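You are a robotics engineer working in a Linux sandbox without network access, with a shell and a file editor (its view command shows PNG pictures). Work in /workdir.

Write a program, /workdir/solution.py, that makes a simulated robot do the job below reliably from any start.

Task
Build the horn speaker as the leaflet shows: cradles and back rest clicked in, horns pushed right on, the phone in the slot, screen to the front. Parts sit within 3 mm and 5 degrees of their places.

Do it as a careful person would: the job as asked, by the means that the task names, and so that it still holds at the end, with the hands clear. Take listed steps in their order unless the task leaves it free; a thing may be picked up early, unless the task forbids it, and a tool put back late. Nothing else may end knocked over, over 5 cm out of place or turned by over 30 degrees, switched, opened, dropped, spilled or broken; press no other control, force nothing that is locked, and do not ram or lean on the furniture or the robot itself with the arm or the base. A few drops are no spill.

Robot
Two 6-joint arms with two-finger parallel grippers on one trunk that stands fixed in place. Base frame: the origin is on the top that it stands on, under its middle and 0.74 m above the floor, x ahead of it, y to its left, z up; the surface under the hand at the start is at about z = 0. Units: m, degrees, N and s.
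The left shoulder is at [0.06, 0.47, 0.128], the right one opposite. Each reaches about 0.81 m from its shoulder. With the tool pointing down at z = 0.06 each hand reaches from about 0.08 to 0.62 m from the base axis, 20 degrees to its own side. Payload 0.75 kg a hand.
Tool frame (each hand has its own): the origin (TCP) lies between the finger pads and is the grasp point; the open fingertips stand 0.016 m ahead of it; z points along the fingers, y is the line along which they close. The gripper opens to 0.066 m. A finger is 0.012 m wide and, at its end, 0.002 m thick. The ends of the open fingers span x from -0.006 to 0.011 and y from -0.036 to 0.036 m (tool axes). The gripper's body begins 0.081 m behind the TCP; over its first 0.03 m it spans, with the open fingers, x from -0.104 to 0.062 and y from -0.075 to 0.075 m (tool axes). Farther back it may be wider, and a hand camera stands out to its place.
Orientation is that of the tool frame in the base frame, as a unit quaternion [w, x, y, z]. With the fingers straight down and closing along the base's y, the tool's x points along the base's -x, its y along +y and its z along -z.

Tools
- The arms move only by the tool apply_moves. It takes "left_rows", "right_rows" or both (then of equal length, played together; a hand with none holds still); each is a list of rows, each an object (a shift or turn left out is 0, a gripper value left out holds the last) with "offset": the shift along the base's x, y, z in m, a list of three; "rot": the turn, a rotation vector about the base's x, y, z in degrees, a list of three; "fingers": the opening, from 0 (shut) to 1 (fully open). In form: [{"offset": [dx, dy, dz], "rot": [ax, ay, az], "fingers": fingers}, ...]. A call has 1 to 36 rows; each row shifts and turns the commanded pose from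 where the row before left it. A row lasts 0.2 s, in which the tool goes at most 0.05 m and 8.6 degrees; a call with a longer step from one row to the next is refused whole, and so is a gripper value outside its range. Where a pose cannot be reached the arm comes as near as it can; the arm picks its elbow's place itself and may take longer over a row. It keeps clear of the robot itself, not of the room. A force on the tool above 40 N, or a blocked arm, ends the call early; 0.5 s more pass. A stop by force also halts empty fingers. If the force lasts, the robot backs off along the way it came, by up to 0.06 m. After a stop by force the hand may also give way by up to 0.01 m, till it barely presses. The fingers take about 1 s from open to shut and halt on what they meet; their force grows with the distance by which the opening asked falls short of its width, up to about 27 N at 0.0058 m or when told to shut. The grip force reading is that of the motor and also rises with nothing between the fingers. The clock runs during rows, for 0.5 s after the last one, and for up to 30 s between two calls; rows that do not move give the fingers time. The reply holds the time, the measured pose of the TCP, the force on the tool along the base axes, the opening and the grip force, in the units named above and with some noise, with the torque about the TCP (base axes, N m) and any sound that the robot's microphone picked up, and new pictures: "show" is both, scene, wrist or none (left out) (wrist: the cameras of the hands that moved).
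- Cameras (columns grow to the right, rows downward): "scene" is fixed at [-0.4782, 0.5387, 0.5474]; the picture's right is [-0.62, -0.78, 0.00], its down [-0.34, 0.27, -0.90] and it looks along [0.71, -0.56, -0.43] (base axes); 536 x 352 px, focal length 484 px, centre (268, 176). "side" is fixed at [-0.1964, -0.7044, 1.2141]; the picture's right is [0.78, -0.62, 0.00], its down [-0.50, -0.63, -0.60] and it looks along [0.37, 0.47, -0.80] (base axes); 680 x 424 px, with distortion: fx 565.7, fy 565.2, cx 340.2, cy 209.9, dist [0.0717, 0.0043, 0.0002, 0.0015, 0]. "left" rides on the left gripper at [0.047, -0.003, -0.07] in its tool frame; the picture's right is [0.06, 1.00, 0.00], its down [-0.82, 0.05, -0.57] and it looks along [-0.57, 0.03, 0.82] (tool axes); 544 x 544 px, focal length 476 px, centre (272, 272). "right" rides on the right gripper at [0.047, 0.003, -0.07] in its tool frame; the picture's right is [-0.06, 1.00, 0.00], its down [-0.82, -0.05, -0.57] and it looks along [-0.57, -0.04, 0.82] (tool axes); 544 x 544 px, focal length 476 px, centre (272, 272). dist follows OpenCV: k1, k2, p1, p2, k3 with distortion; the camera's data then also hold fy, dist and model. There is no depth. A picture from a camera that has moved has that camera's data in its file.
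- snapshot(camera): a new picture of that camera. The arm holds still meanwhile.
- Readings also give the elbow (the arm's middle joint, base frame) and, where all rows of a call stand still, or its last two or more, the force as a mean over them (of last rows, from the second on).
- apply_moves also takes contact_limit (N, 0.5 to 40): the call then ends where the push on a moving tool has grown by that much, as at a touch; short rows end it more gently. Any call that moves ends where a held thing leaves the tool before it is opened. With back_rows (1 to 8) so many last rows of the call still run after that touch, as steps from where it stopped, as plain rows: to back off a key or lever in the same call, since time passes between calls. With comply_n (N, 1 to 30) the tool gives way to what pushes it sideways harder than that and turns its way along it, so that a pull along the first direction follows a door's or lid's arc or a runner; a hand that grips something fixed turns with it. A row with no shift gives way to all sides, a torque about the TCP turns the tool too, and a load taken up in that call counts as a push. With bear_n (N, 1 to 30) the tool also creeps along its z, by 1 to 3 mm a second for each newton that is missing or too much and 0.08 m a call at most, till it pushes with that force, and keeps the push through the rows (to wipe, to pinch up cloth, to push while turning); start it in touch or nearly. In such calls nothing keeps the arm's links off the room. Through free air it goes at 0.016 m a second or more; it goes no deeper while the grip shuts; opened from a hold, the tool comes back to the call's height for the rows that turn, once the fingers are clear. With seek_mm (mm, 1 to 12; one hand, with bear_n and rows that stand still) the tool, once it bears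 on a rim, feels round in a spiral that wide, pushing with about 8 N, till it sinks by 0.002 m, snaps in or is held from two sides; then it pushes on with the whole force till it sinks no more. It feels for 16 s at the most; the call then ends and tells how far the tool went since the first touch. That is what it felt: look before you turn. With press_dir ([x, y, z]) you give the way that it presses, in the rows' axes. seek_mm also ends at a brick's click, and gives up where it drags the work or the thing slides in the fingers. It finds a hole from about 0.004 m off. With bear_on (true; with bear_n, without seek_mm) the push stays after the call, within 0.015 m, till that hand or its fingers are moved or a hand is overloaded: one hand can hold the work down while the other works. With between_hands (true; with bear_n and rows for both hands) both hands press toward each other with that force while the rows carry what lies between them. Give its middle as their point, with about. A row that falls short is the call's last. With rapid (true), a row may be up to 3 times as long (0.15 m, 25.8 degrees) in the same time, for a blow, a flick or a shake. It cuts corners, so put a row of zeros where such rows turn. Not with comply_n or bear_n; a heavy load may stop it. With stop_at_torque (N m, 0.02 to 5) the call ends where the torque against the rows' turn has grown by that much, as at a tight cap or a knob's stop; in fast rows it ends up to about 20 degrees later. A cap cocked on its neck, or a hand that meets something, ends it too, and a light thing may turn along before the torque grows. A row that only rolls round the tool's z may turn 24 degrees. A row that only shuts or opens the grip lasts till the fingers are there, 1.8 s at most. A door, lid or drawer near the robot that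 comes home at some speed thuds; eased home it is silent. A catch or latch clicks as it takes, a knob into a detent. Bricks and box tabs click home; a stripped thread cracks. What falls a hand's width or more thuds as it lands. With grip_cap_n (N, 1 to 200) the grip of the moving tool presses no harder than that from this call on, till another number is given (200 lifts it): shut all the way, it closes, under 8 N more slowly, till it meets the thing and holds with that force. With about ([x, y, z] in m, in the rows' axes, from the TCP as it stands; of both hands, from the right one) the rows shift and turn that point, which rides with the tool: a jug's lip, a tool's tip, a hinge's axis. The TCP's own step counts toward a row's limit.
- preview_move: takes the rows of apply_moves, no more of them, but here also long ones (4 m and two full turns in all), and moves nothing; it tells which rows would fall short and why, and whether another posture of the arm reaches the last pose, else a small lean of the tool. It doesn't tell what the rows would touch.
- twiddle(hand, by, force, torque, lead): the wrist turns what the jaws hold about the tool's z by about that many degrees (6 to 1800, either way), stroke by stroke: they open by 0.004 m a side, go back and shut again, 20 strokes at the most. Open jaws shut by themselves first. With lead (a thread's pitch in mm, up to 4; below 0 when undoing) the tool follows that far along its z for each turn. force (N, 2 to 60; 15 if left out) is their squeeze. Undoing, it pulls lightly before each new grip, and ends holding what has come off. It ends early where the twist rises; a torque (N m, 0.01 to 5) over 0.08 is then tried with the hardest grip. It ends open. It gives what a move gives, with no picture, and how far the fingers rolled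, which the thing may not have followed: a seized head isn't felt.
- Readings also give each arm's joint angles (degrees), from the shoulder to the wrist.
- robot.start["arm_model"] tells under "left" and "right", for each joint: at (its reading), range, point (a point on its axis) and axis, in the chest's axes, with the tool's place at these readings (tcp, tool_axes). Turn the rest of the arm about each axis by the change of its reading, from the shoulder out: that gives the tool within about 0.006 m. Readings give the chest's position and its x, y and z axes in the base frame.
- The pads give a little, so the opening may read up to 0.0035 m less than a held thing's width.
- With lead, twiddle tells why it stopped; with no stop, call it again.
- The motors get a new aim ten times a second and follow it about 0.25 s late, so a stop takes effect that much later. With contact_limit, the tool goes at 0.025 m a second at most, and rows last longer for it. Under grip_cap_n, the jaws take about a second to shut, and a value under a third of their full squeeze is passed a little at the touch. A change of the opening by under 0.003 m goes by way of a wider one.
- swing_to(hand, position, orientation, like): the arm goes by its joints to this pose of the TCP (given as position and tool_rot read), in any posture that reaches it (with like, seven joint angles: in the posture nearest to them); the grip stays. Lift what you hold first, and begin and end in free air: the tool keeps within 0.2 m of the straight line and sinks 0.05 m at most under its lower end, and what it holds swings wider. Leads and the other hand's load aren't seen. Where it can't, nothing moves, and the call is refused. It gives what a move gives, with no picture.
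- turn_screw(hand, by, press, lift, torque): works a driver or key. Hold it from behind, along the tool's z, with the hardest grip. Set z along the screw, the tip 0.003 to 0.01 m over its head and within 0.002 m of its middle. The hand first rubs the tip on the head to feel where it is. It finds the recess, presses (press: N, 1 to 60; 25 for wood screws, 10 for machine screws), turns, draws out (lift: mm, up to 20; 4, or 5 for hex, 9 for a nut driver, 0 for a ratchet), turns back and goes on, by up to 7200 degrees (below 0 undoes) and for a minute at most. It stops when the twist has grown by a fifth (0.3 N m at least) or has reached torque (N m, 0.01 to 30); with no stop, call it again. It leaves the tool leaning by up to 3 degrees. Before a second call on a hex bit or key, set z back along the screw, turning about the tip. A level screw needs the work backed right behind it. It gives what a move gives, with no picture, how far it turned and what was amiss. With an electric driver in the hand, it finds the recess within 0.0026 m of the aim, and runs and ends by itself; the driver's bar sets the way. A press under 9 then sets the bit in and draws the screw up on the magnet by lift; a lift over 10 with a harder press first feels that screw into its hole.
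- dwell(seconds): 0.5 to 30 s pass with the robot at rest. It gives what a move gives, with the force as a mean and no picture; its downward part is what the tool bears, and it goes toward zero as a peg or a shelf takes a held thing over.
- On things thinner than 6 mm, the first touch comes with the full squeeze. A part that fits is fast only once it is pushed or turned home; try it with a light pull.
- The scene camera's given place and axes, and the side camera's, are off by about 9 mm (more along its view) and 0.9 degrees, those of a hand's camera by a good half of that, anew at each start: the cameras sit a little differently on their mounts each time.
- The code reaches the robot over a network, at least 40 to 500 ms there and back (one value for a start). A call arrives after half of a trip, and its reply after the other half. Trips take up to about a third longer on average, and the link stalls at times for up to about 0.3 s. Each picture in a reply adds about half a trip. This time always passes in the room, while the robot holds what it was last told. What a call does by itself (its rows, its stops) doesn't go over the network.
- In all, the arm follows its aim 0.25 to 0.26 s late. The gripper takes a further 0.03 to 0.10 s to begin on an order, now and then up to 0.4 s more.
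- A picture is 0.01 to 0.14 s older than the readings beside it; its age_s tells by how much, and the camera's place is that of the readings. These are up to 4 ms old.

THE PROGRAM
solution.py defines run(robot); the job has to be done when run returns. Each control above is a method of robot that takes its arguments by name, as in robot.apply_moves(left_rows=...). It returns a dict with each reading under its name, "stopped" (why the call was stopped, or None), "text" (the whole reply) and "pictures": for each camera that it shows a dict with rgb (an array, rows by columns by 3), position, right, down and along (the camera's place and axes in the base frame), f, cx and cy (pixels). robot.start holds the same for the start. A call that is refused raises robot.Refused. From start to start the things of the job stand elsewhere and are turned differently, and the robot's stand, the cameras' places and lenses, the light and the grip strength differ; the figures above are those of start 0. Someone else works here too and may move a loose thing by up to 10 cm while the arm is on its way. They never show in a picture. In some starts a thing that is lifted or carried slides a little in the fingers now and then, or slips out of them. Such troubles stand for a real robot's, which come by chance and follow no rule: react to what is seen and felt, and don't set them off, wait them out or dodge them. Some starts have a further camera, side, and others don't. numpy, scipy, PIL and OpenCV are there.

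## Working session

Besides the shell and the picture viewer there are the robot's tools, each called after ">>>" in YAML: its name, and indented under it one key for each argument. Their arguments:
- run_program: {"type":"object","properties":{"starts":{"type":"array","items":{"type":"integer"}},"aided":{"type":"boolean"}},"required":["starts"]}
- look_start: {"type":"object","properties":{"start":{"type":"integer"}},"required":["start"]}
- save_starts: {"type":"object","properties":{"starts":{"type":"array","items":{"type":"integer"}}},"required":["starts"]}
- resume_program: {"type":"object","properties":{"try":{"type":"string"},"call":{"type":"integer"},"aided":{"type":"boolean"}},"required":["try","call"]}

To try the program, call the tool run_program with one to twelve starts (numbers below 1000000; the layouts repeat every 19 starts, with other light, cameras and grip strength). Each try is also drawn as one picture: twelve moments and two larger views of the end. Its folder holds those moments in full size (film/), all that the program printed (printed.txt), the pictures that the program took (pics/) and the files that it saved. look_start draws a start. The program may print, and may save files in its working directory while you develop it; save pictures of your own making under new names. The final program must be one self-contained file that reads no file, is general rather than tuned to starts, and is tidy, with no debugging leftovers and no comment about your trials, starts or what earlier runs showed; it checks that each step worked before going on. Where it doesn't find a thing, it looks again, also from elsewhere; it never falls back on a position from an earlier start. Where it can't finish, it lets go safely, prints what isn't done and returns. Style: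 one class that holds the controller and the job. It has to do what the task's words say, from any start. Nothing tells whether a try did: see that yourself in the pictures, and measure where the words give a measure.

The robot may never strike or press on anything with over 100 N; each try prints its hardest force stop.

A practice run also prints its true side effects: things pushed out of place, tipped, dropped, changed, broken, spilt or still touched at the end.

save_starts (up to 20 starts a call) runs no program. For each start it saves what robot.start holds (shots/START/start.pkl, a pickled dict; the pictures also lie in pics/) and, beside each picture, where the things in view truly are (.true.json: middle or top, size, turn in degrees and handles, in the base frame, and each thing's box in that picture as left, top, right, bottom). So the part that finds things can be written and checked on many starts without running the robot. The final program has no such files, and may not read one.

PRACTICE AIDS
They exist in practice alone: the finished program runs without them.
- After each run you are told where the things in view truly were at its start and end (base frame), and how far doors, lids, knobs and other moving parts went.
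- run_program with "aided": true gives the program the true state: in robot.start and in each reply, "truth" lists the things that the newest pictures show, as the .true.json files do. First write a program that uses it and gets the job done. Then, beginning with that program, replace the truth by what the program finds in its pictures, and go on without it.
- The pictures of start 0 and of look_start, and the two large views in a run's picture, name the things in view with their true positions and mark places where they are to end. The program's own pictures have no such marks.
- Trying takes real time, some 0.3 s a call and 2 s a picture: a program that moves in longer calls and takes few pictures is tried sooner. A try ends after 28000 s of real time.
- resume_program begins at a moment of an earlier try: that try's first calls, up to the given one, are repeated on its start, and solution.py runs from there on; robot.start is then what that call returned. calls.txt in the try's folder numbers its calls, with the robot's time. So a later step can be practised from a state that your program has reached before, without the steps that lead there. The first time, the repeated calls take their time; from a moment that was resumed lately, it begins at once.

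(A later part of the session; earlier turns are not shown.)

```bash
cd /workdir && cat src/a_geometry.py src/b_vision.py
```

```text
"""Builds the horn speaker: cradles, duct, horns, back rest and phone, in the leaflet's order.

Every part has a simple solid model. Fitting the models' edges to the hand cameras' pictures tells
where the cameras and the parts truly are, and from that each arm's errors are learnt on the way.
One hand holds a part while the other one watches it go in.

Lengths are in mm and angles in degrees. Poses are 4 x 4 matrices in the frame of the parts board:
its origin lies on the table under the middle of the speaker's base, x points to the back, z up.
"""
import itertools
from types import SimpleNamespace

import cv2
import numpy as np
from scipy.spatial import ConvexHull
from scipy.spatial.transform import Rotation

RAD = np.pi / 180
HANDS = ("left", "right")
OTHER = {"left": "right", "right": "left"}
SIDE = {"left": 1, "right": -1}
DOWN = np.array([0.0, 0.0, -1.0])


# ---------------------------------------------------------------------------------------- poses

def shift(x=0.0, y=0.0, z=0.0):
    pose = np.eye(4)
    pose[:3, 3] = x, y, z
    return pose


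def turn(x=0.0, y=0.0, z=0.0):
    """The pose turned by the rotation vector (x, y, z)."""
    pose = np.eye(4)
    pose[:3, :3] = cv2.Rodrigues(np.array([x, y, z], float) * RAD)[0]
    return pose


def inverse(pose):
    back = np.eye(4)
    back[:3, :3] = pose[:3, :3].T
    back[:3, 3] = -pose[:3, 3] @ pose[:3, :3]
    return back


def carry(pose, points):
    return np.asarray(points) @ pose[:3, :3].T + pose[:3, 3]


def gap(start, end):
    """Shift and rotation vector, along the outer axes, that lead from one pose to another."""
    spin = Rotation.from_matrix(end[:3, :3] @ start[:3, :3].T).as_rotvec(degrees=True)
    return np.concatenate([end[:3, 3] - start[:3, 3], spin])


def nudged(pose, step):
    """The pose after a step as gap() gives it."""
    moved = turn(*step[3:]) @ pose
    moved[:3, 3] = pose[:3, 3] + step[:3]
    return moved


def sizes(step):
    return np.linalg.norm(step[:3]), np.linalg.norm(step[3:])


def spread(distance, angle):
    """Standard deviations of a pose."""
    return np.concatenate([np.broadcast_to(distance, 3), np.broadcast_to(angle, 3)]).astype(float)


def pointing(yaw, lean=0.0):
    """A tool that points down, leans the way its camera looks and has that camera look towards yaw."""
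    return turn(z=yaw) @ turn(y=180 - lean)


# --------------------------------------------------------------------------------------- models

COLOURS = {  # logarithms of brightness, red over green and green over blue, facing up, against the board's
    "table": (-0.6, -0.14, -0.25), "board": (0, 0, 0), "wood": (0.43, 0, 0.1), "rim": (-0.2, 0.04, 0.01),
    "hole": (-0.9, 0.04, 0), "dark": (-0.17, -0.15, -0.19), "black": (-0.55, -0.14, -0.17),
    "orange": (0.14, 0.35, 0.34), "grey": (0.48, -0.14, -0.14), "teal": (0.12, -0.92, -0.17),
    "screen": (-0.1, -0.08, -0.17), "paper": (0.8, -0.14, -0.14), "robot": (-0.5, -0.13, -0.15),
}
STUFF = {name: index for index, name in enumerate(COLOURS)}
TONES = np.array(list(COLOURS.values()), np.float32)
TO_TONE = np.array([(1 / 3, 1, 0), (1 / 3, -1, 1), (1 / 3, 0, -1)], np.float32)  # from logarithms of red, green, blue


def box(x0, x1, y0, y1, z0, z1):
    return np.array(list(itertools.product((x0, x1), (y0, y1), (z0, z1))), float)


def prism(outline, axis, low, high):
    return np.array([np.insert(np.array(point, float), axis, level)
                     for point in outline for level in (low, high)])


def rounded(a0, a1, b0, b1, radius):
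    arc = np.linspace(0, np.pi / 2, 4)
    return [(a + sa * radius * (np.cos(t) - 1), b + sb * radius * (np.sin(t) - 1))
            for a, sa in ((a0, -1), (a1, 1)) for b, sb in ((b0, -1), (b1, 1)) for t in arc]


def disc(radius, x=0.0):
    return [(x + radius * np.cos(t), radius * np.sin(t)) for t in np.arange(8) * np.pi / 4]


def socket(x, y, outer, inner, top):
    """Four walls on the board round a rectangular hole."""
    walls = []
    for s in (-1, 1):
        walls.append(box(x + s * inner[0], x + s * outer[0], y - outer[1], y + outer[1], 9, top))
        walls.append(box(x - inner[0], x + inner[0], y + s * inner[1], y + s * outer[1], 9, top))
    return walls


def convex(stuff, corners):
    """A convex piece: its planes and their stuff, its edges, and points all over its faces."""
    hull = ConvexHull(corners)
    _, first, plane_of = np.unique(hull.equations.round(3), axis=0, return_index=True, return_inverse=True)
    planes, plane_of = hull.equations[first], plane_of.ravel()
    stuffs = np.full(len(planes), STUFF[stuff])
    if stuff == "wood":  # plywood is darker on its cut edges
        stuffs[np.abs(planes[:, np.ptp(corners, axis=0).argmin()]) < 0.9] = STUFF["rim"]
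    edges = [corners[np.delete(triangle, k)]
             for i, triangle in enumerate(hull.simplices) for k, j in enumerate(hull.neighbors[i])
             if j > i and hull.equations[i, :3] @ hull.equations[j, :3] < 0.9995]
    triangles = corners[hull.simplices]
    areas = np.linalg.norm(np.cross(*(triangles[:, 1:] - triangles[:, :1]).transpose(1, 0, 2)), axis=1) / 2
    random = np.random.default_rng(0)
    chosen = random.choice(len(areas), int(hull.area / 10) + 1, p=areas / areas.sum())
    dots = np.einsum("ni,nij->nj", random.dirichlet((1, 1, 1), len(chosen)), triangles[chosen])
    return SimpleNamespace(corners=corners, planes=planes, stuffs=stuffs, edges=edges,
                           skin=np.c_[dots, planes[plane_of[chosen], :3], stuffs[plane_of[chosen]]])


def model(**pieces):
    """A solid made of convex pieces, given as lists of corner sets by the name of their stuff."""
    solids = [convex(stuff, corners) for stuff, corner_sets in pieces.items() for corners in corner_sets]
    points, ways = [], []
    for a, b in (edge for solid in solids for edge in solid.edges):
        length = np.linalg.norm(b - a)
        count = max(1, round(length / (2 if length < 160 else 6)))
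        points.append(a + np.outer((np.arange(count) + 0.5) / count, b - a))
        ways.append(np.tile((b - a) / length, (count, 1)))
    points = np.vstack(points)
    corners = np.vstack([solid.corners for solid in solids])
    outline = np.vstack([corners, points])
    skin = np.vstack([solid.skin for solid in solids])
    for solid in solids:
        skin = skin[((skin[:, :3] + 0.01 * skin[:, 3:6]) @ solid.planes[:, :3].T + solid.planes[:, 3]).max(1) > 0]
    return SimpleNamespace(
        solids=solids, points=points, ways=np.vstack(ways), corners=corners,
        outline=outline[np.unique((outline // 4).astype(int), axis=0, return_index=True)[1]],
        skin=np.random.default_rng(0).permutation(skin)[:600].astype(np.float32),
        lows=np.array([solid.corners.min(0) for solid in solids]),
        highs=np.array([solid.corners.max(0) for solid in solids]),
        middle=(corners.min(0) + corners.max(0)) / 2)


def finger(side):
    """A finger in the tool's frame, with the gripper shut."""
    blade = [(x, y, 16) for x in (0.3, 10.3) for y in (0, 1.5)]
    blade += [(-23.8, 6.6, -50), (-23.8, 21.5, -50), (19.4, 4.1, -30), (19.4, 21.5, -30), (19.4, 7, -50)]
    root = prism([(19, -30), (29, -40), (29, -52), (18, -81), (-15, -81), (-23.8, -50)], 1, 7, 22)
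    return model(robot=[np.array(blade) * (1, side, 1), root * (1, side, 1)])


BOTH = (-1, 1)
MODELS = {
    "board": model(
        board=[box(-80, 150, -350, 350, 0, 9)],
        dark=[box(a * 58.5, a * 28, b * 75.4, b * 83.5, 9, 15) for a in BOTH for b in BOTH]
        + [box(a * 58.5, a * 50.4, b * 53, b * 75.4, 9, 15) for a in BOTH for b in BOTH]
        + [box(15, 31, b * 255, b * 295, 9, 28) for b in BOTH]
        + socket(103, -190, (35, 9), (20.8, 3.9), 18) + socket(103, -245, (35, 9), (20.8, 3.9), 18)
        + socket(123, -65, (13, 37), (4.8, 29.8), 31) + socket(127, 70, (10, 28), (4, 22.8), 43)),
    "base": model(
        wood=[prism(rounded(-50, 50, -75, 75, 6), 2, 9, 21)],
        hole=[box(31.75, 38.25, -15.25, 15.25, 20, 21.02)]
        + [box(-20.25, 20.25, b * 39.75, b * 46.25, 20, 21.02) for b in BOTH]),
    "cradle": model(
        wood=[box(-22.5, 22.5, -3, 3, 8, 34)]
        + [prism([(a * 38, 8), (a * 38, 60), (a * 26.2, 60), (a * 22.5, 55.3), (a * 22.5, 8)], 1, -3, 3)
           for a in BOTH],
        rim=[box(-20, 20, -3, 3, 0, 8)]),
    "duct": model(
        grey=[np.vstack([box(-22, 22, -75, 75, -22, 22), box(-20.4, 20.4, -78, 78, -20.4, 20.4)])],
        dark=[box(-26, 26, b * 35.5, b * 39, -26, 26) for b in BOTH]
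        + [box(-19.5, 19.5, b * 77, b * 78.02, -19.5, 19.5) for b in BOTH],
        black=[box(-5, 5, -30, 30, 21, 22.02)]),
    "horn": model(
        orange=[box(10.6, 44.5, -25, 25, -25, 25),
                np.vstack([box(10.6, 10.6, -25, 25, -25, 25), box(-44.5, -44.5, -44, 44, -44, 44)])],
        hole=[box(43.5, 44.52, -22.5, 22.5, -22.5, 22.5), box(-44.52, -44, -42, 42, -42, 42)]),
    "rest": model(
        wood=[prism(rounded(-22, 22, 100, 126, 5) + [(-22, 8), (22, 8)], 0, -3, 3)],
        rim=[box(-3, 3, -15, 15, 0, 8)],
        dark=[box(-29, -3, -14.8, 14.8, 101.7, 114)]),
    "phone": model(
        teal=[prism(rounded(-29, 29, 0, 124, 7), 0, -4, 4)],
        screen=[prism(rounded(-27, 27, 2, 122, 5), 0, -4.05, -3)]),
    "leaflet": model(paper=[prism([(-96, 0), (-96, 2), (94, 265), (96, 264), (-94, 0)], 1, -210, 210)]),
    "hand": model(robot=[
        box(-24, 24, -78, 78, -116, -78), box(-36, 26, -30, 30, -230, -116), box(24, 62, -14, 14, -100, -72),
        prism([(-30, -160), (-30, -135), (-104, -105), (-118, -145), (-75, -165)], 1, -26, 26)]),
    "finger+": finger(1),
    "finger-": finger(-1),
    "link": model(robot=[box(-25, 310, -30, 30, -25, 25)]),
    "stand": model(robot=[
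        prism(disc(48), 2, 0, 75), np.vstack([prism(disc(26), 2, 75, 76), prism(disc(26, -150), 2, 600, 601)])]
        + [prism(disc(radius), 2, 0, top) + (60, b * 470, 0) for b in BOTH for radius, top in ((105, 20), (65, 150))]),
}

KIND = {"board": "board", "base": "base", "leaflet": "leaflet", "stand": "stand", "duct": "duct",
        "left cradle": "cradle", "right cradle": "cradle", "left horn": "horn", "right horn": "horn",
        "back rest": "rest", "phone": "phone"}

HOLDERS = {  # where the board holds a part ready
    "left cradle": shift(103, -190, 10), "right cradle": shift(103, -245, 10),
    "left horn": shift(-9.6, 275, 53), "right horn": shift(-9.6, -275, 53),
    "back rest": shift(127.3, 70, 9) @ turn(y=-1.5), "phone": shift(123, -65, 9),
}

PLACES = {  # where the parts belong on the base, in the leaflet's order
    "left cradle": shift(0, 43, 13), "right cradle": shift(0, -43, 13), "duct": shift(0, 0, 69),
    "left horn": shift(0, 90.75, 69) @ turn(z=-90), "right horn": shift(0, -90.75, 69) @ turn(z=90),
    "back rest": shift(35, 0, 13), "phone": shift(0, 0, 49),
}

ALIKE = {  # turns that leave a part as it is
    "cradle": [turn(), turn(z=180)], "duct": [turn(), turn(z=180)], "rest": [turn()], "phone": [turn()],
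    "horn": [turn(x=angle) for angle in (0, 90, 180, -90)],
}

HALF_TURNS = [turn(), turn(x=180), turn(y=180), turn(z=180)]
FLIPS = {  # turns after which a part looks much as before
    "duct": [turn(y=angle) for angle in (0, 90, 180, -90)], "horn": [turn()],
    **{kind: [shift(z=z) @ half @ shift(z=-z) for half in HALF_TURNS[:count]]
       for kind, z, count in (("cradle", 34, 2), ("rest", 67, 4), ("phone", 62, 4))},
}

PLAY = {  # how far a part of the speaker may shift unseen
    "base": spread((0.3, 0.3, 0.02), (0.02, 0.02, 0.2)), "cradle": spread((0.3, 1.5, 0.3), (3, 0.3, 0.3)),
    "duct": spread((0.5, 2.5, 0.5), (1, 1, 0.5)), "horn": spread((0.7, 2.5, 1), (2, 1, 1)),
    "rest": spread((2, 0.3, 0.3), (0.3, 2, 0.3)), "phone": spread((1.5, 2, 0.5), (1.5, 1.5, 1)),
}

DEPTHS = {"cradle": 8, "rest": 8, "duct": 30, "horn": 31.75, "phone": 42}  # how far a part slides into its place
TABS = {"cradle": (0, 20), "rest": (1, 15)}  # the axis along which a tab runs, and half its length

GRASPS = {  # the point to pinch, the axis along which the fingers close, the width there, and a cost
    "cradle": [((0, 0, 17), 1, 6, 0)] + [((a * 30, 0, 46), 0, 15.5, 4) for a in BOTH],
    "duct": [((0, y, -2), 0, 44, abs(y) / 15) for y in (0, -15, 15, -57, 57)],
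    "horn": [((26, 0, 0), axis, 50, 0) for axis in (1, 2)],
    "rest": [((0, 0, z), 1, 44, abs(z - 65) / 20) for z in (65, 80, 95, 112)],
    "phone": [((0, 0, 98), 0, 8, 0)] + [((0, 0, z), 1, 58, 2 + abs(z - 85) / 20) for z in (70, 85, 105)],
}


def separation(first, first_pose, second, second_pose, limit):
    """About how far apart two solids are, up to limit; below zero where they overlap."""
    least = limit
    into_first = inverse(first_pose) @ second_pose
    for solid, other, pose in ((first, second, into_first), (second, first, inverse(into_first))):
        corners = carry(pose, other.corners)
        near = np.flatnonzero(((solid.lows - limit < corners.max(0)) & (solid.highs + limit > corners.min(0))).all(1))
        if not len(near):
            return limit
        points = carry(pose, other.outline)
        for i in near:
            close = points[((points > solid.lows[i] - limit) & (points < solid.highs[i] + limit)).all(1)]
            if len(close):
                planes = solid.solids[i].planes
                least = min(least, (close @ planes[:, :3].T + planes[:, 3]).max(1).min())
    return least


# --------------------------------------------------------------------------------------- vision

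def project(view, points):
    """Pixels of points given in the camera's frame."""
    return points[..., :2] / np.maximum(points[..., 2:], 1e-3) * view.focal + view.centre


def sample(image, pixels):
    flat = pixels.reshape(-1, 2).astype(np.float32)
    padded = np.vstack([flat, np.zeros((-len(flat) % 1000 + 1000, 2), np.float32)]).reshape(-1, 1000, 2)
    values = cv2.remap(image, padded, None, cv2.INTER_LINEAR, borderMode=cv2.BORDER_REPLICATE)
    return values.reshape(-1, image.shape[2])[:len(flat)].reshape(*pixels.shape[:-1], image.shape[2])


def cast(view, pixels, scene):
    """Depth, stuff and normal of what the scene, a dict of (model, pose), shows at these pixels."""
    rays = np.c_[(pixels - view.centre) / view.focal, np.ones(len(pixels))]
    depth = np.full(len(pixels), 1e4)
    stuff = np.full(len(pixels), STUFF["table"])
    normal = np.tile((0.0, 0.0, 1.0), (len(pixels), 1))
    for shape, pose in scene.values():
        to_camera = inverse(view.pose) @ pose
        eye, ways = inverse(to_camera)[:3, 3], rays @ to_camera[:3, :3]
        for solid in shape.solids:
            corners = carry(to_camera, solid.corners)
            if corners[:, 2].max() < 5:
                continue
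            spots = project(view, corners)
            index = np.flatnonzero(((pixels >= spots.min(0)) & (pixels <= spots.max(0))).all(1)
                                   | (corners[:, 2].min() < 5))
            if not len(index):
                continue
            slope = ways[index] @ solid.planes[:, :3].T + 1e-12
            reach = -(solid.planes[:, :3] @ eye + solid.planes[:, 3]) / slope
            entries = np.where(slope < 0, reach, -np.inf)
            entry = entries.max(1)
            hit = (entry > 0) & (entry < depth[index]) & (entry <= np.where(slope > 0, reach, np.inf).min(1))
            index = index[hit]
            plane = entries[hit].argmax(1)
            depth[index], stuff[index] = entry[hit], solid.stuffs[plane]
            normal[index] = solid.planes[plane, :3] @ pose[:3, :3].T
    return depth, stuff, normal


def expected_tone(stuff, upward):
    """The colour of a face, which is the darker the less its normal points up."""
    return TONES[stuff] + np.log(0.5 + 0.5 * np.clip(upward, -0.3, 1))[..., None] * np.float32((1, 0, 0))


def visible_edges(view, scene, names):
    """Points on the edges of the named things that the view shows, and the step of colour at each."""
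    found = []
    for owner, name in enumerate(names):
        shape, pose = scene[name]
        to_camera = inverse(view.pose) @ pose
        local = carry(to_camera, shape.points)
        pixels = project(view, local)
        along = project(view, local + shape.ways @ to_camera[:3, :3].T) - pixels
        length = np.linalg.norm(along, axis=1)
        keep = (local[:, 2] > 20) & ((pixels > 4) & (pixels < view.size - 5)).all(1)
        keep &= length * local[:, 2] > 0.25 * view.focal
        found.append((np.full(keep.sum(), owner), carry(pose, shape.points[keep]), pixels[keep],
                      along[keep, ::-1] * (-1, 1) / length[keep, None], local[keep, 2]))
    owner, points, pixels, across, depth = (np.concatenate(column) for column in zip(*found))
    seen = np.flatnonzero(cast(view, pixels, scene)[0] > depth - 0.5)
    sides = np.vstack([pixels[seen] + 1.5 * across[seen], pixels[seen] - 1.5 * across[seen]])
    side_depth, stuff, normal = (x.reshape(2, len(seen), *x.shape[1:]) for x in cast(view, sides, scene))
    tint = expected_tone(stuff, normal[..., 2]) @ np.linalg.inv(TO_TONE)
    keep = (stuff[0] != stuff[1]) | ((normal[0] * normal[1]).sum(1) < 0.85)
    keep &= (side_depth > depth[seen] - np.where(stuff == STUFF["robot"], 0, 12)).all(0)
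    seen = seen[keep]
    return SimpleNamespace(owner=owner[seen], points=points[seen], pixels=pixels[seen],
                           across=across[seen], step=(tint[0] - tint[1])[keep])


def response(change, step):
    """How well a change of colour matches the expected step; any change counts where that is faint."""
    strength = np.linalg.norm(step, axis=-1)
    signed = (change * step).sum(-1) / (strength + 1e-6)
    return np.where(strength > 0.5, signed, 0.7 * np.linalg.norm(change, axis=-1))


def match_edges(view, edges, radius):
    """For each edge point the distance across to the picture's likeliest edge, and a weight."""
    offsets = np.arange(-radius - 2, radius + 2.01, 0.5)
    line = edges.pixels[:, None] + offsets[:, None] * edges.across[:, None]
    along = 1.5 * edges.across[:, None, ::-1] * (-1, 1)
    colour = sum(sample(view.image, line + k * along) for k in (-1, 0, 1)) / 3
    slope = response(colour[:, 4:] - colour[:, :-4], edges.step[:, None])
    contrast = (slope / ((colour[:, 4:] + colour[:, :-4]).mean(-1) / 2 + 15)).clip(0)[:, 1:-1]
    peak = (slope[:, 1:-1] >= slope[:, :-2]) & (slope[:, 1:-1] > slope[:, 2:])
    weight = peak * contrast / (contrast + 0.2)
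    offsets = offsets[3:-3]
    best = (weight * np.exp(-0.7 * (offsets / radius) ** 2)).argmax(1)
    rows = np.arange(len(best))
    before, top, after = (slope[rows, best + k] for k in range(3))
    weight = weight[rows, best] * (weight[rows, best] > 0.2)
    offset = offsets[best] + 0.25 * (before - after) / np.minimum(before - 2 * top + after, -1e-6)
    return offset * (weight > 0), weight


def edge_rates(view, edges, pivot):
    """How fast the edge points move across their edges in the picture when nudged about a pivot."""
    local = carry(inverse(view.pose), edges.points)
    depth = local[:, 2:]
    rate = np.c_[edges.across, -(edges.across * local[:, :2]).sum(1, keepdims=True) / depth] * view.focal / depth
    rate = rate @ view.pose[:3, :3].T
    return np.c_[rate, np.cross(edges.points - pivot, rate) * RAD]


def robust_step(rates, offsets, weights, radius, prior, pull):
    """The step that best explains the offsets, outliers aside, and its information matrix."""
    step = np.zeros(len(prior))
    for _ in range(5):
        weighted = rates.T * (weights / (1 + ((offsets - rates @ step) / (0.25 * radius)) ** 2))
        information = weighted @ rates
        step = np.linalg.solve(information + np.diag(prior), weighted @ offsets + prior * pull)
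    return step, information


def template_scores(view, edges, poses, blur=2.0):
    """How well the edges lie on the picture's for each of these poses of theirs in the camera's frame."""
    smooth = cv2.GaussianBlur(np.log(view.image + 8), (0, 0), blur)
    slopes = np.dstack([cv2.Sobel(smooth, -1, 1, 0), cv2.Sobel(smooth, -1, 0, 1)]) * blur / 3
    pick = np.random.default_rng(0).permutation(len(edges.points))[:250]
    points, across, step = (x[pick].astype(np.float32) for x in (edges.points, edges.across, edges.step))
    scores = []
    for batch in np.array_split(poses.astype(np.float32), len(poses) // 1000 + 1):
        pixels = np.rint(project(view, points @ batch[:, :3, :3].transpose(0, 2, 1) + batch[:, None, :3, 3]))
        inside = ((pixels >= 0) & (pixels < view.size)).all(-1)
        pixels = np.clip(pixels, 0, view.size - 1).astype(int)
        slope = slopes[pixels[..., 1], pixels[..., 0]]
        fit = response(slope[..., :3] * across[:, :1] + slope[..., 3:] * across[:, 1:], step).clip(0)
        scores.append((inside * fit / (fit + 0.3)).sum(1) / max(len(points), 1))
    return np.concatenate(scores)


def misfit(tone, expected, dimmer=0.25):
    """How badly colours agree with the expected ones; they may lie in shadow by about dimmer."""
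    off = tone - expected
    tolerance = 0.045 + 0.15 * np.abs(expected[..., 1:])
    square = (off[..., 0] / np.where(off[..., 0] < 0, dimmer, 0.22)) ** 2 + ((off[..., 1:] / tolerance) ** 2).sum(-1)
    return 1.5 * np.log1p(square / 3)


def colour_map(view, scene, cell=4):
    """For a grid of pixels: their colour, how badly the known scene explains it, and that scene's depth."""
    columns, rows = view.size // cell
    pixels = (np.dstack(np.meshgrid(np.arange(columns), np.arange(rows))).reshape(-1, 2) + 0.5) * cell - 0.5
    depth, stuff, normal = cast(view, pixels, scene)
    tone = np.log(cv2.resize(view.image, (columns, rows), interpolation=cv2.INTER_AREA) + 8).reshape(-1, 3) @ TO_TONE
    board = stuff == STUFF["board"]
    tone -= np.median(tone[board], 0) if board.sum() > 100 else np.median(tone, 0) - TONES[STUFF["table"]]
    rays = np.c_[(pixels - view.centre) / view.focal, np.ones(len(pixels))] @ view.pose[:3, :3].T
    ground = view.pose[:2, 3] + rays[:, :2] * view.pose[2, 3] / np.maximum(-rays[:, 2:], 1e-3)
    beyond = (stuff == STUFF["table"]) & ~((ground > (-240, -520)) & (ground < (390, 520))).all(1)
    cost = misfit(tone, expected_tone(stuff, normal[:, 2]), 0.45)
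    cost = np.minimum(cost, misfit(tone, expected_tone(STUFF["robot"], np.zeros(1)), 0.45) + 0.7)
    cost = np.where(beyond | (stuff == STUFF["paper"]) | (stuff == STUFF["screen"]), np.minimum(cost, 0.8), cost)
    cost = cv2.erode(cost.reshape(rows, columns), np.ones((2, 2)))
    depth = cv2.erode(depth.reshape(rows, columns), np.ones((3, 3)))
    layers = np.dstack([tone.reshape(rows, columns, 3), cost, depth]).astype(np.float32)
    return SimpleNamespace(view=view, cell=cell, layers=np.pad(layers, ((1, 1), (1, 1), (0, 0))))


def colours_at(colours, points):
    """What a colour map holds where points, given in the camera's frame, appear; and if it can show them."""
    limits = np.array(colours.layers.shape[1::-1]) - 1
    cells = np.clip((project(colours.view, points) + 0.5) / colours.cell + 1, 0, limits).astype(int)
    found = colours.layers[cells[:, 1], cells[:, 0]]
    return found, (points[:, 2] > 20) & (points[:, 2] < found[:, 4] + 3)


def colour_scores(maps, shape, poses, count):
    """How much better the pictures' colours are explained with the solid at each of these poses."""
    skin, scores = shape.skin[:count], np.zeros(len(poses))
    for first in range(0, len(poses), 500):
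        batch = poses[first:first + 500].astype(np.float32)
        expected = expected_tone(skin[:, 6].astype(int), batch[:, 2, :3] @ skin[:, 3:6].T)
        for colours in maps:
            seen = inverse(colours.view.pose).astype(np.float32) @ batch
            turned = seen[:, :3, :3].transpose(0, 2, 1)
            points = skin[:, :3] @ turned + seen[:, None, :3, 3]
            facing = -(points * (skin[:, 3:6] @ turned)).sum(-1) / points[..., 2]
            pose, dot = np.nonzero(facing > 0)
            found, shown = colours_at(colours, points[pose, dot])
            gain = (found[:, 3] - misfit(found[:, :3], expected[pose, dot])) * facing[pose, dot]
            scores[first:first + 500] += np.bincount(pose, gain * shown, len(batch)) / len(skin)
    return scores


def stances(shape):
    """The turns in which a solid can rest on a level surface."""
    hull = ConvexHull(shape.corners)
    triangles = shape.corners[hull.simplices]
    areas = np.linalg.norm(np.cross(*(triangles[:, 1:] - triangles[:, :1]).transpose(1, 0, 2)), axis=1) / 2
    normals = []
    for normal in hull.equations[np.argsort(-areas)[:(areas > 80).sum()], :3]:
        if all(normal @ other < 0.98 for other in normals):
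            normals.append(normal)
    return np.array([Rotation.align_vectors([(0, 0, -1)], [normal])[0].as_matrix() for normal in normals])


def proposals(maps, shape, random, count=6000):
    """Poses of a solid that cover places where the pictures show its colour unexplained."""
    points = random.uniform((-200, -500, 2), (370, 500, 70), (150000, 3))
    main = np.bincount(shape.skin[:, 6].astype(int)).argmax()
    evidence = np.zeros(len(points))
    for colours in maps:
        found, shown = colours_at(colours, carry(inverse(colours.view.pose), points))
        evidence += shown * (found[:, 3] - np.minimum(*(misfit(found[:, :3], expected_tone(main, np.float32(up)))
                                                        for up in (0, 1))))
    weights = np.clip(evidence, 0.01, None) ** 3
    points = points[random.choice(len(points), count, p=weights / weights.sum())]
    poses = poses_from(random.uniform(-1, 1, (count, 6)) * (0, 0, 0, 0, 0, 180))
    poses[:, :3, :3] = poses[:, :3, :3] @ random.choice(stances(shape), count)
    poses[:, :3, 3] = points - np.einsum("nij,nj->ni", poses[:, :3, :3], random.choice(shape.skin[:, :3], count))
    lowest = (poses[:, 2, :3] @ shape.corners.T).min(1) + poses[:, 2, 3]
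    poses[:, 2, 3] += np.where((lowest < 0) | (random.random(count) < 0.6), random.choice((0, 9), count) - lowest, 0)
    return poses


def evolve(maps, shape, poses, random, scatter, rounds, keep):
    """Improves the best of these poses by trial, unlike ones each on its own; gives them, the best first."""
    middle = shift(*shape.middle)
    probes = np.c_[shape.skin[:8, :3], np.ones(8)].T
    for count in np.linspace(80, 400, rounds + 1).astype(int):
        lowest = (poses[:, 2, :3] @ shape.corners.T).min(1) + poses[:, 2, 3]
        scores = colour_scores(maps, shape, poses, count) - 0.05 * np.clip(-lowest - 3, 0, None)
        spots, best = poses @ probes, []
        while len(best) < keep and np.isfinite(scores.max()):
            best.append(scores.argmax())
            scores[np.linalg.norm(spots - spots[best[-1]], axis=1).mean(1) < 20] = -np.inf
        leaders = poses[best]
        steps = poses_from(random.normal(0, scatter, (1200, 6)) * random.uniform(0.2, 1, (1200, 1)))
        tries = leaders[np.arange(1200) % len(best)] @ middle
        tries[:, :3, :3] = steps[:, :3, :3] @ tries[:, :3, :3]
        tries[:, :3, 3] += steps[:, :3, 3]
        poses = np.vstack([leaders, tries @ inverse(middle)])
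        scatter, keep = 0.8 * scatter, max(4, int(0.7 * keep))
    return leaders


def pose_grid(x=(0,), y=(0,), z=(0,), about_x=(0,), about_y=(0,), about_z=(0,)):
    return poses_from(np.array(list(itertools.product(x, y, z, about_x, about_y, about_z)), float))


def poses_from(steps):
    poses = np.tile(np.eye(4), (len(steps), 1, 1))
    poses[:, :3, 3] = steps[:, :3]
    poses[:, :3, :3] = Rotation.from_rotvec(steps[:, 3:], degrees=True).as_matrix()
    return poses
```

```bash
cd /workdir && cat src/c_arm.py src/d_control.py
```

```text
# ----------------------------------------------------------------------------------------- arms

# Joints: waist, upper arm from upright, bend of the elbow, forearm roll, wrist pitch, wrist roll.
JOINT_LOW = np.array([-170, -88, 14, -130, 12, -170.0])
JOINT_HIGH = np.array([170, 79, 160, 130, 122, 170.0])
DEAD_BAND = np.array([0.27, 0.6, 0.5, 0.1, 0.15, 0.3])  # how far a joint trails its aim
STIFFNESS = np.array([100, 200, 180, 50, 70, 15]) * 1000 * RAD  # N mm a degree
FULL_OPENING = 66.0
PINCH = shift(5.3, 0, 13)  # where the fingertips bear, in the tool's frame

# What an arm may be off by: joint zeros, sag of the joints, place of the hand, place of the shoulder.
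ERROR_SPREAD = np.concatenate([np.full(6, 2.0), (0, 0.2, 0.4, 1, 1.5, 0.2), spread(2, 0.6), spread(8, 1.0)]) + 1e-3
ERROR_DRIFT = np.concatenate([np.zeros(18), spread((0.2, 0.2, 0), (0, 0, 0.02))])  # the board may slide


def arm_chain(arm, joints):
    """The tool's pose as the motors would tell it, the upper arm's and forearm's, and the joints' axes."""
    waist = shift(*arm.shoulder) @ turn(z=joints[0])
    upper = waist @ turn(y=joints[1] - 90)
    fore = upper @ shift(arm.lengths[0]) @ turn(y=joints[2])
    rolled = fore @ shift(arm.lengths[1]) @ turn(x=joints[3])
    tool = rolled @ turn(y=joints[4] + 90) @ turn(z=joints[5]) @ shift(z=arm.lengths[2])
    return SimpleNamespace(
        tool=tool, upper=upper, fore=fore,
        pivots=np.array([frame[:3, 3] for frame in (waist, waist, fore, rolled, rolled, rolled)]),
        axes=np.array([waist[:3, 2], waist[:3, 1], waist[:3, 1], fore[:3, 0], rolled[:3, 1], tool[:3, 2]]))


def arm_joints(arm, tool):
    """The joint angles, elbow up, that bring the tool to a pose in the robot's frame, or nearest to it."""
    upper, fore, hand = arm.lengths
    wrist = tool[:3, 3] - hand * tool[:3, 2] - arm.shoulder
    reach = np.linalg.norm(wrist)
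    bend = np.arccos(np.clip((reach ** 2 - upper ** 2 - fore ** 2) / (2 * upper * fore), -1, 1))
    lift = np.arccos(wrist[2] / reach) - np.arctan2(fore * np.sin(bend), upper + fore * np.cos(bend))
    waist = np.arctan2(wrist[1], wrist[0])
    rest = (turn(z=waist / RAD) @ turn(y=(lift + bend) / RAD - 90))[:3, :3].T @ tool[:3, :3]
    wrist_angles = (np.arctan2(rest[1, 2], -rest[2, 2]), np.arccos(np.clip(rest[0, 2], -1, 1)),
                    np.arctan2(rest[0, 1], -rest[0, 0]))
    return np.array([waist, lift, bend, *wrist_angles]) / RAD


def jacobian(chain, point):
    """Shift and turn of a point of the hand for a degree of each joint."""
    return np.vstack([np.cross(chain.axes, point - chain.pivots).T * RAD, chain.axes.T])


def error_rates(chain, point):
    """Shift and turn of a point of the hand for a unit of each of the arm's errors."""
    joints = jacobian(chain, point)
    weights = ((carry(chain.upper, (150, 0, 0)), 8, 2), (carry(chain.fore, (150, 0, 0)), 8, 3),
               (carry(chain.tool, (0, 0, -120)), 9, 6))
    load = sum(-newtons * jacobian(chain, place)[2] / RAD / 1000 * (np.arange(6) < bearers)
               for place, newtons, bearers in weights)
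    rigid = []
    for axes, pivot in ((chain.tool[:3, :3], chain.tool[:3, 3]), (np.eye(3), chain.pivots[0])):
        rigid.append(np.block([[axes, np.cross(axes.T, point - pivot).T * RAD], [np.zeros((3, 3)), axes]]))
    return np.hstack([joints, joints * load, *rigid])


class SpeakerBuilder:
    """The controller of both arms, and the job. A step that can't be done raises RuntimeError."""

    def __init__(self, robot):
        self.robot = robot
        self.readings = robot.start
        self.random = np.random.default_rng(0)
        self.footing = shift(-180)  # the robot's frame in the board's
        self.at = {}  # poses of the things that no hand holds
        self.last_seen = {name: np.array([100.0, 100, 0]) for name in PLACES}  # where to look first for a lost part
        self.placed = []  # the parts that have been put on the base
        self.snapped = False  # whether a click was heard since this was last cleared
        self.arms = {hand: self.new_arm(hand) for hand in HANDS}
        for hand, arm in self.arms.items():
            arm.aim = self.joints(hand)

    def new_arm(self, hand):
        start = self.robot.start
        build = start["arm_model"][hand]
        points = 1000 * np.array([build["point"][1], build["point"][3], build["point"][5], build["tcp"]])
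        mount = inverse(self.read_tool(hand)) @ self.new_view(start["pictures"][hand], hand).pose
        return SimpleNamespace(
            shoulder=points[0] + 1000 * np.array(start["chest position"]),
            lengths=np.linalg.norm(np.diff(points, axis=0), axis=1), mount=mount, band=DEAD_BAND.copy(),
            in_step=np.zeros(6, bool),  # whether each joint's aim is known; the robot shifts it in contact
            errors=np.zeros(len(ERROR_SPREAD)), doubt=np.diag(ERROR_SPREAD ** 2), part=None, grasp=None, grip=None)

    # ------------------------------------------------------------------------ where the arms are

    def read_tool(self, hand):
        pose = shift(*1000 * np.array(self.readings[hand + "_position"]))
        pose[:3, :3] = Rotation.from_quat(np.roll(self.readings[hand + "_tool_rot"], -1)).as_matrix()
        return pose

    def joints(self, hand):
        return arm_joints(self.arms[hand], self.read_tool(hand))

    def opening(self, hand):
        return 1000 * self.readings[hand + "_opening"]

    def force(self, hand):
        reading = self.readings.get(hand + "_mean force", self.readings[hand + "_wrist_force"])
        return self.footing[:3, :3] @ reading

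    def tool(self, hand, joints=None):
        """The tool's true pose, now or at the given joint angles."""
        arm = self.arms[hand]
        chain = arm_chain(arm, self.joints(hand) if joints is None else joints)
        return self.footing @ nudged(chain.tool, error_rates(chain, chain.tool[:3, 3]) @ arm.errors)

    def solve(self, hand, tool, slack=0.0):
        """The joint angles for a true pose of the tool, or None where the arm can't take it."""
        arm = self.arms[hand]
        wanted = inverse(self.footing) @ tool
        joints = arm_joints(arm, wanted)
        for _ in range(3):
            chain = arm_chain(arm, joints)
            error = error_rates(chain, chain.tool[:3, 3]) @ arm.errors
            joints = arm_joints(arm, nudged(wanted, -error))
        inside = (joints > JOINT_LOW - slack).all() and (joints < JOINT_HIGH + slack).all()
        return joints if inside else None

    def holder(self, name):
        return next((hand for hand, arm in self.arms.items() if arm.part == name), None)

    def pose_of(self, name):
        hand = self.holder(name)
        return self.tool(hand) @ self.arms[hand].grip if hand else self.at[name]

    def set_pose(self, name, pose):
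        hand = self.holder(name)
        if hand:
            self.arms[hand].grip = inverse(self.tool(hand)) @ pose
        else:
            self.at[name] = pose

    def arm_solids(self, hand, joints=None, opening=None, load=None):
        """The arm's models and poses, with what it holds or with load, a (name, grip) that it will hold."""
        arm = self.arms[hand]
        joints = self.joints(hand) if joints is None else joints
        half = (self.opening(hand) if opening is None else opening) / 2
        tool, chain = self.tool(hand, joints), arm_chain(arm, joints)
        solids = {hand + " hand": (MODELS["hand"], tool),
                  hand + " finger+": (MODELS["finger+"], tool @ shift(y=half)),
                  hand + " finger-": (MODELS["finger-"], tool @ shift(y=-half)),
                  hand + " forearm": (MODELS["link"], self.footing @ chain.fore)}
        part, grip = load or (arm.part, arm.grip)
        if part:
            solids[part] = (MODELS[KIND[part]], tool @ grip)
        return solids

    def things(self, without=()):
        return {name: (MODELS[KIND[name]], pose) for name, pose in self.at.items() if name not in without}

    def clearance(self, solids, obstacles, limit=20.0):
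        least = min(carry(pose, shape.corners)[:, 2].min() for shape, pose in solids.values())
        for (shape, pose), (other, other_pose) in itertools.product(solids.values(), obstacles.values()):
            if least < -3:
                break
            least = min(least, separation(shape, pose, other, other_pose, limit))
        return min(least, limit)

    # ------------------------------------------------------------------------------------ moving

    def send(self, hand, aims, pace=35.0, fingers=None, rest=0, **options):
        """Leads the arm's aim through these joint angles; tells why it was stopped, if it was."""
        arm = self.arms[hand]
        rows = []
        pose = arm_chain(arm, arm.aim).tool
        for aim in aims:
            goal = arm_chain(arm, aim).tool
            step = gap(pose, goal)
            distance, angle = sizes(step)
            count = int(max(distance / pace, angle / 7)) + 1
            rows += [{"offset": list(step[:3] / count / 1000), "rot": list(step[3:] / count)}] * count
            pose = goal
        rows += [{"offset": [0, 0, 0]}] * rest
        if fingers is not None:
            rows = [dict(row, fingers=min(fingers / FULL_OPENING, 1.0)) for row in rows]
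        for first in range(0, len(rows), 36):
            self.readings = self.robot.apply_moves(**{hand + "_rows": rows[first:first + 36]}, **options)
            self.snapped |= "snap" in str(self.readings.get("heard"))
            arm.in_step &= not (self.readings["stopped"] or "bear_n" in options)
            if self.readings["stopped"]:
                break
        arm.aim = self.joints(hand) if self.readings["stopped"] else aims[-1] if len(aims) else arm.aim
        if arm.part and self.opening(hand) < max(arm.grasp.width - 8, 1.5):
            name, self.last_seen[arm.part], arm.part = arm.part, self.tool(hand)[:3, 3], None
            raise RuntimeError(f"the {name} slipped out of the fingers")
        return self.readings["stopped"]

    def drive(self, hand, path, **options):
        """Takes the arm through free air along a path of joint angles, leading each joint by its dead band."""
        arm = self.arms[hand]
        start = self.joints(hand)
        lead = first_lead = np.clip(arm.aim - start, -arm.band - 0.3, arm.band + 0.3)
        arm.aim = start + lead
        place, aims = start, []
        for joints in path:
            moves = np.abs(joints - place) > 0.04
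            lead = np.where(moves, np.sign(joints - place) * arm.band, lead)
            place = np.where(moves, joints, place)
            aims.append(place + lead)
        stopped = self.send(hand, aims, **options)
        if not stopped:
            end, far = self.joints(hand), np.abs(place - start) > 4
            reversed_ = (np.abs(lead - first_lead) > 1.2 * arm.band) & ~far & arm.in_step
            short = np.clip((place - end) * np.sign(lead), -0.3, 0.3)
            arm.band = np.clip(arm.band + 0.12 * short * reversed_, 0.5 * DEAD_BAND, 2.5 * DEAD_BAND)
            trailing = ((end - start) * np.sign(lead) > 0.1) | far
            arm.aim = arm.aim + (end + np.sign(lead) * arm.band - arm.aim) * trailing * np.where(arm.in_step, 0.5, 0.9)
            arm.in_step |= trailing
        return stopped

    def line(self, hand, start, end):
        """Joint angles along a straight move of the tool, or None if they leave the arm's range."""
        step = gap(start, end)
        distance, angle = sizes(step)
        count = int(max(distance / 8, angle / 4)) + 1
        path = [self.solve(hand, nudged(start, step * (i + 1) / count), slack=4) for i in range(count)]
        return None if any(joints is None for joints in path) else path

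    def glide(self, hand, tool, pace=12.0, **options):
        path = self.line(hand, self.tool(hand), tool)
        if path is None:
            raise RuntimeError(f"the {hand} arm can't reach")
        return self.drive(hand, path, pace=pace, **options)

    def settle(self, hand, tool, within=0.6, tries=6, point=PINCH):
        """Corrects the tool's pose until a point of the hand lies within a distance of its place."""
        for _ in range(tries):
            distance, angle = sizes(gap(self.tool(hand) @ point, tool @ point))
            if distance < within and angle < within:
                return
            self.glide(hand, tool)

    def grip(self, hand, opening):
        self.send(hand, [], fingers=opening, rest=2)

    def plan(self, hand, goal):
        """A path of joint angles to the goal that keeps the arm and its load clear, or None."""
        start = self.joints(hand)
        obstacles = {**self.things(), **self.arm_solids(OTHER[hand])}
        ends = [(joints, self.tool(hand, joints), self.clearance(self.arm_solids(hand, joints), obstacles))
                for joints in (start, goal)]

        def leg(a, b):
            count = int(max(np.abs(b - a)[:3].max() / 2.5, np.abs(b - a).max() / 6)) + 1
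            return [a + (b - a) * (i + 1) / count for i in range(count)]

        def free(joints):
            needed = min([15.0] + [room - 1.5 + 0.7 * np.abs(joints - end).max() for end, _, room in ends])
            return self.clearance(self.arm_solids(hand, joints), obstacles, 16) >= needed

        def raised(pose, height):
            for pull in (0, 0.1, 0.2):
                towards = carry(self.footing, self.arms[hand].shoulder)[:2] - pose[:2, 3]
                joints = self.solve(hand, shift(*pull * towards, max(0, height - pose[2, 3])) @ pose)
                if joints is not None:
                    return joints
            return None

        detours = [[]] + [[raised(pose, height) for _, pose, _ in ends] for height in (140, 190, 240, 290)]
        for attempt in range(45):
            if attempt >= len(detours):
                first, last = detours[self.random.integers(2, 5)]
                middle = (start + goal) / 2 + self.random.normal(0, (20, 15, 15, 10, 15, 15)) - (0, 15, 0, 0, 0, 0)
                detours.append([first, np.clip(middle, JOINT_LOW, JOINT_HIGH), last])
            stops = [start] + [joints for joints in detours[attempt] if joints is not None] + [goal]
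            path = [joints for a, b in zip(stops, stops[1:]) for joints in leg(a, b)]
            if all(free(path[i]) for i in self.random.permutation(len(path))):
                return path
        return None

    def travel(self, hand, goal, **options):
        """Takes the arm to joint angles, round whatever is in the way."""
        path = self.plan(hand, goal)
        if path is None:
            raise RuntimeError(f"the {hand} arm finds no free way")
        stopped = self.drive(hand, path, **options)
        if stopped:
            raise RuntimeError(f"the {hand} arm was stopped on its way: {stopped}")

    def park(self, hand):
        home = shift(230, SIDE[hand] * 360, 250) @ pointing(-SIDE[hand] * 45)
        self.travel(hand, arm_joints(self.arms[hand], home))

    def swing(self, hand, point, move):
        """The turn of the wrist alone that moves a point sideways; the wrist has little friction."""
        chain = arm_chain(self.arms[hand], self.joints(hand))
        lever = carry(inverse(self.footing), point) - chain.pivots[4]
        spin = np.cross(lever, move @ self.footing[:3, :3]) / (lever @ lever) / RAD
        return np.r_[0, 0, 0, np.linalg.solve(chain.axes[3:].T, spin)]

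    def flex(self, hand, point, force):
        """How far the aim has to lie beyond the joints for a point to push with a force."""
        rates = jacobian(arm_chain(self.arms[hand], self.joints(hand)), carry(inverse(self.footing), point))[:3]
        return (force @ self.footing[:3, :3]) @ rates / RAD / STIFFNESS

    def rub(self, hand, changes, way, newtons, pace=0.7, rest=2):
        """Leads the aim through these changes of the joints while the tool bears along a way."""
        aims = [self.arms[hand].aim + change for change in changes]
        self.send(hand, aims, pace=pace, rest=rest, bear_n=newtons, press_dir=list(way @ self.footing[:3, :3]))

    def relax(self, hand):
        """Gives way until the tool no longer presses on anything."""
        for _ in range(4):
            self.send(hand, [], rest=3)
            if np.linalg.norm(self.force(hand)) < 3:
                break
            change = self.flex(hand, self.tool(hand)[:3, 3], 0.7 * self.force(hand))
            self.send(hand, [self.arms[hand].aim + change], pace=4)
        self.arms[hand].aim = self.joints(hand)
```

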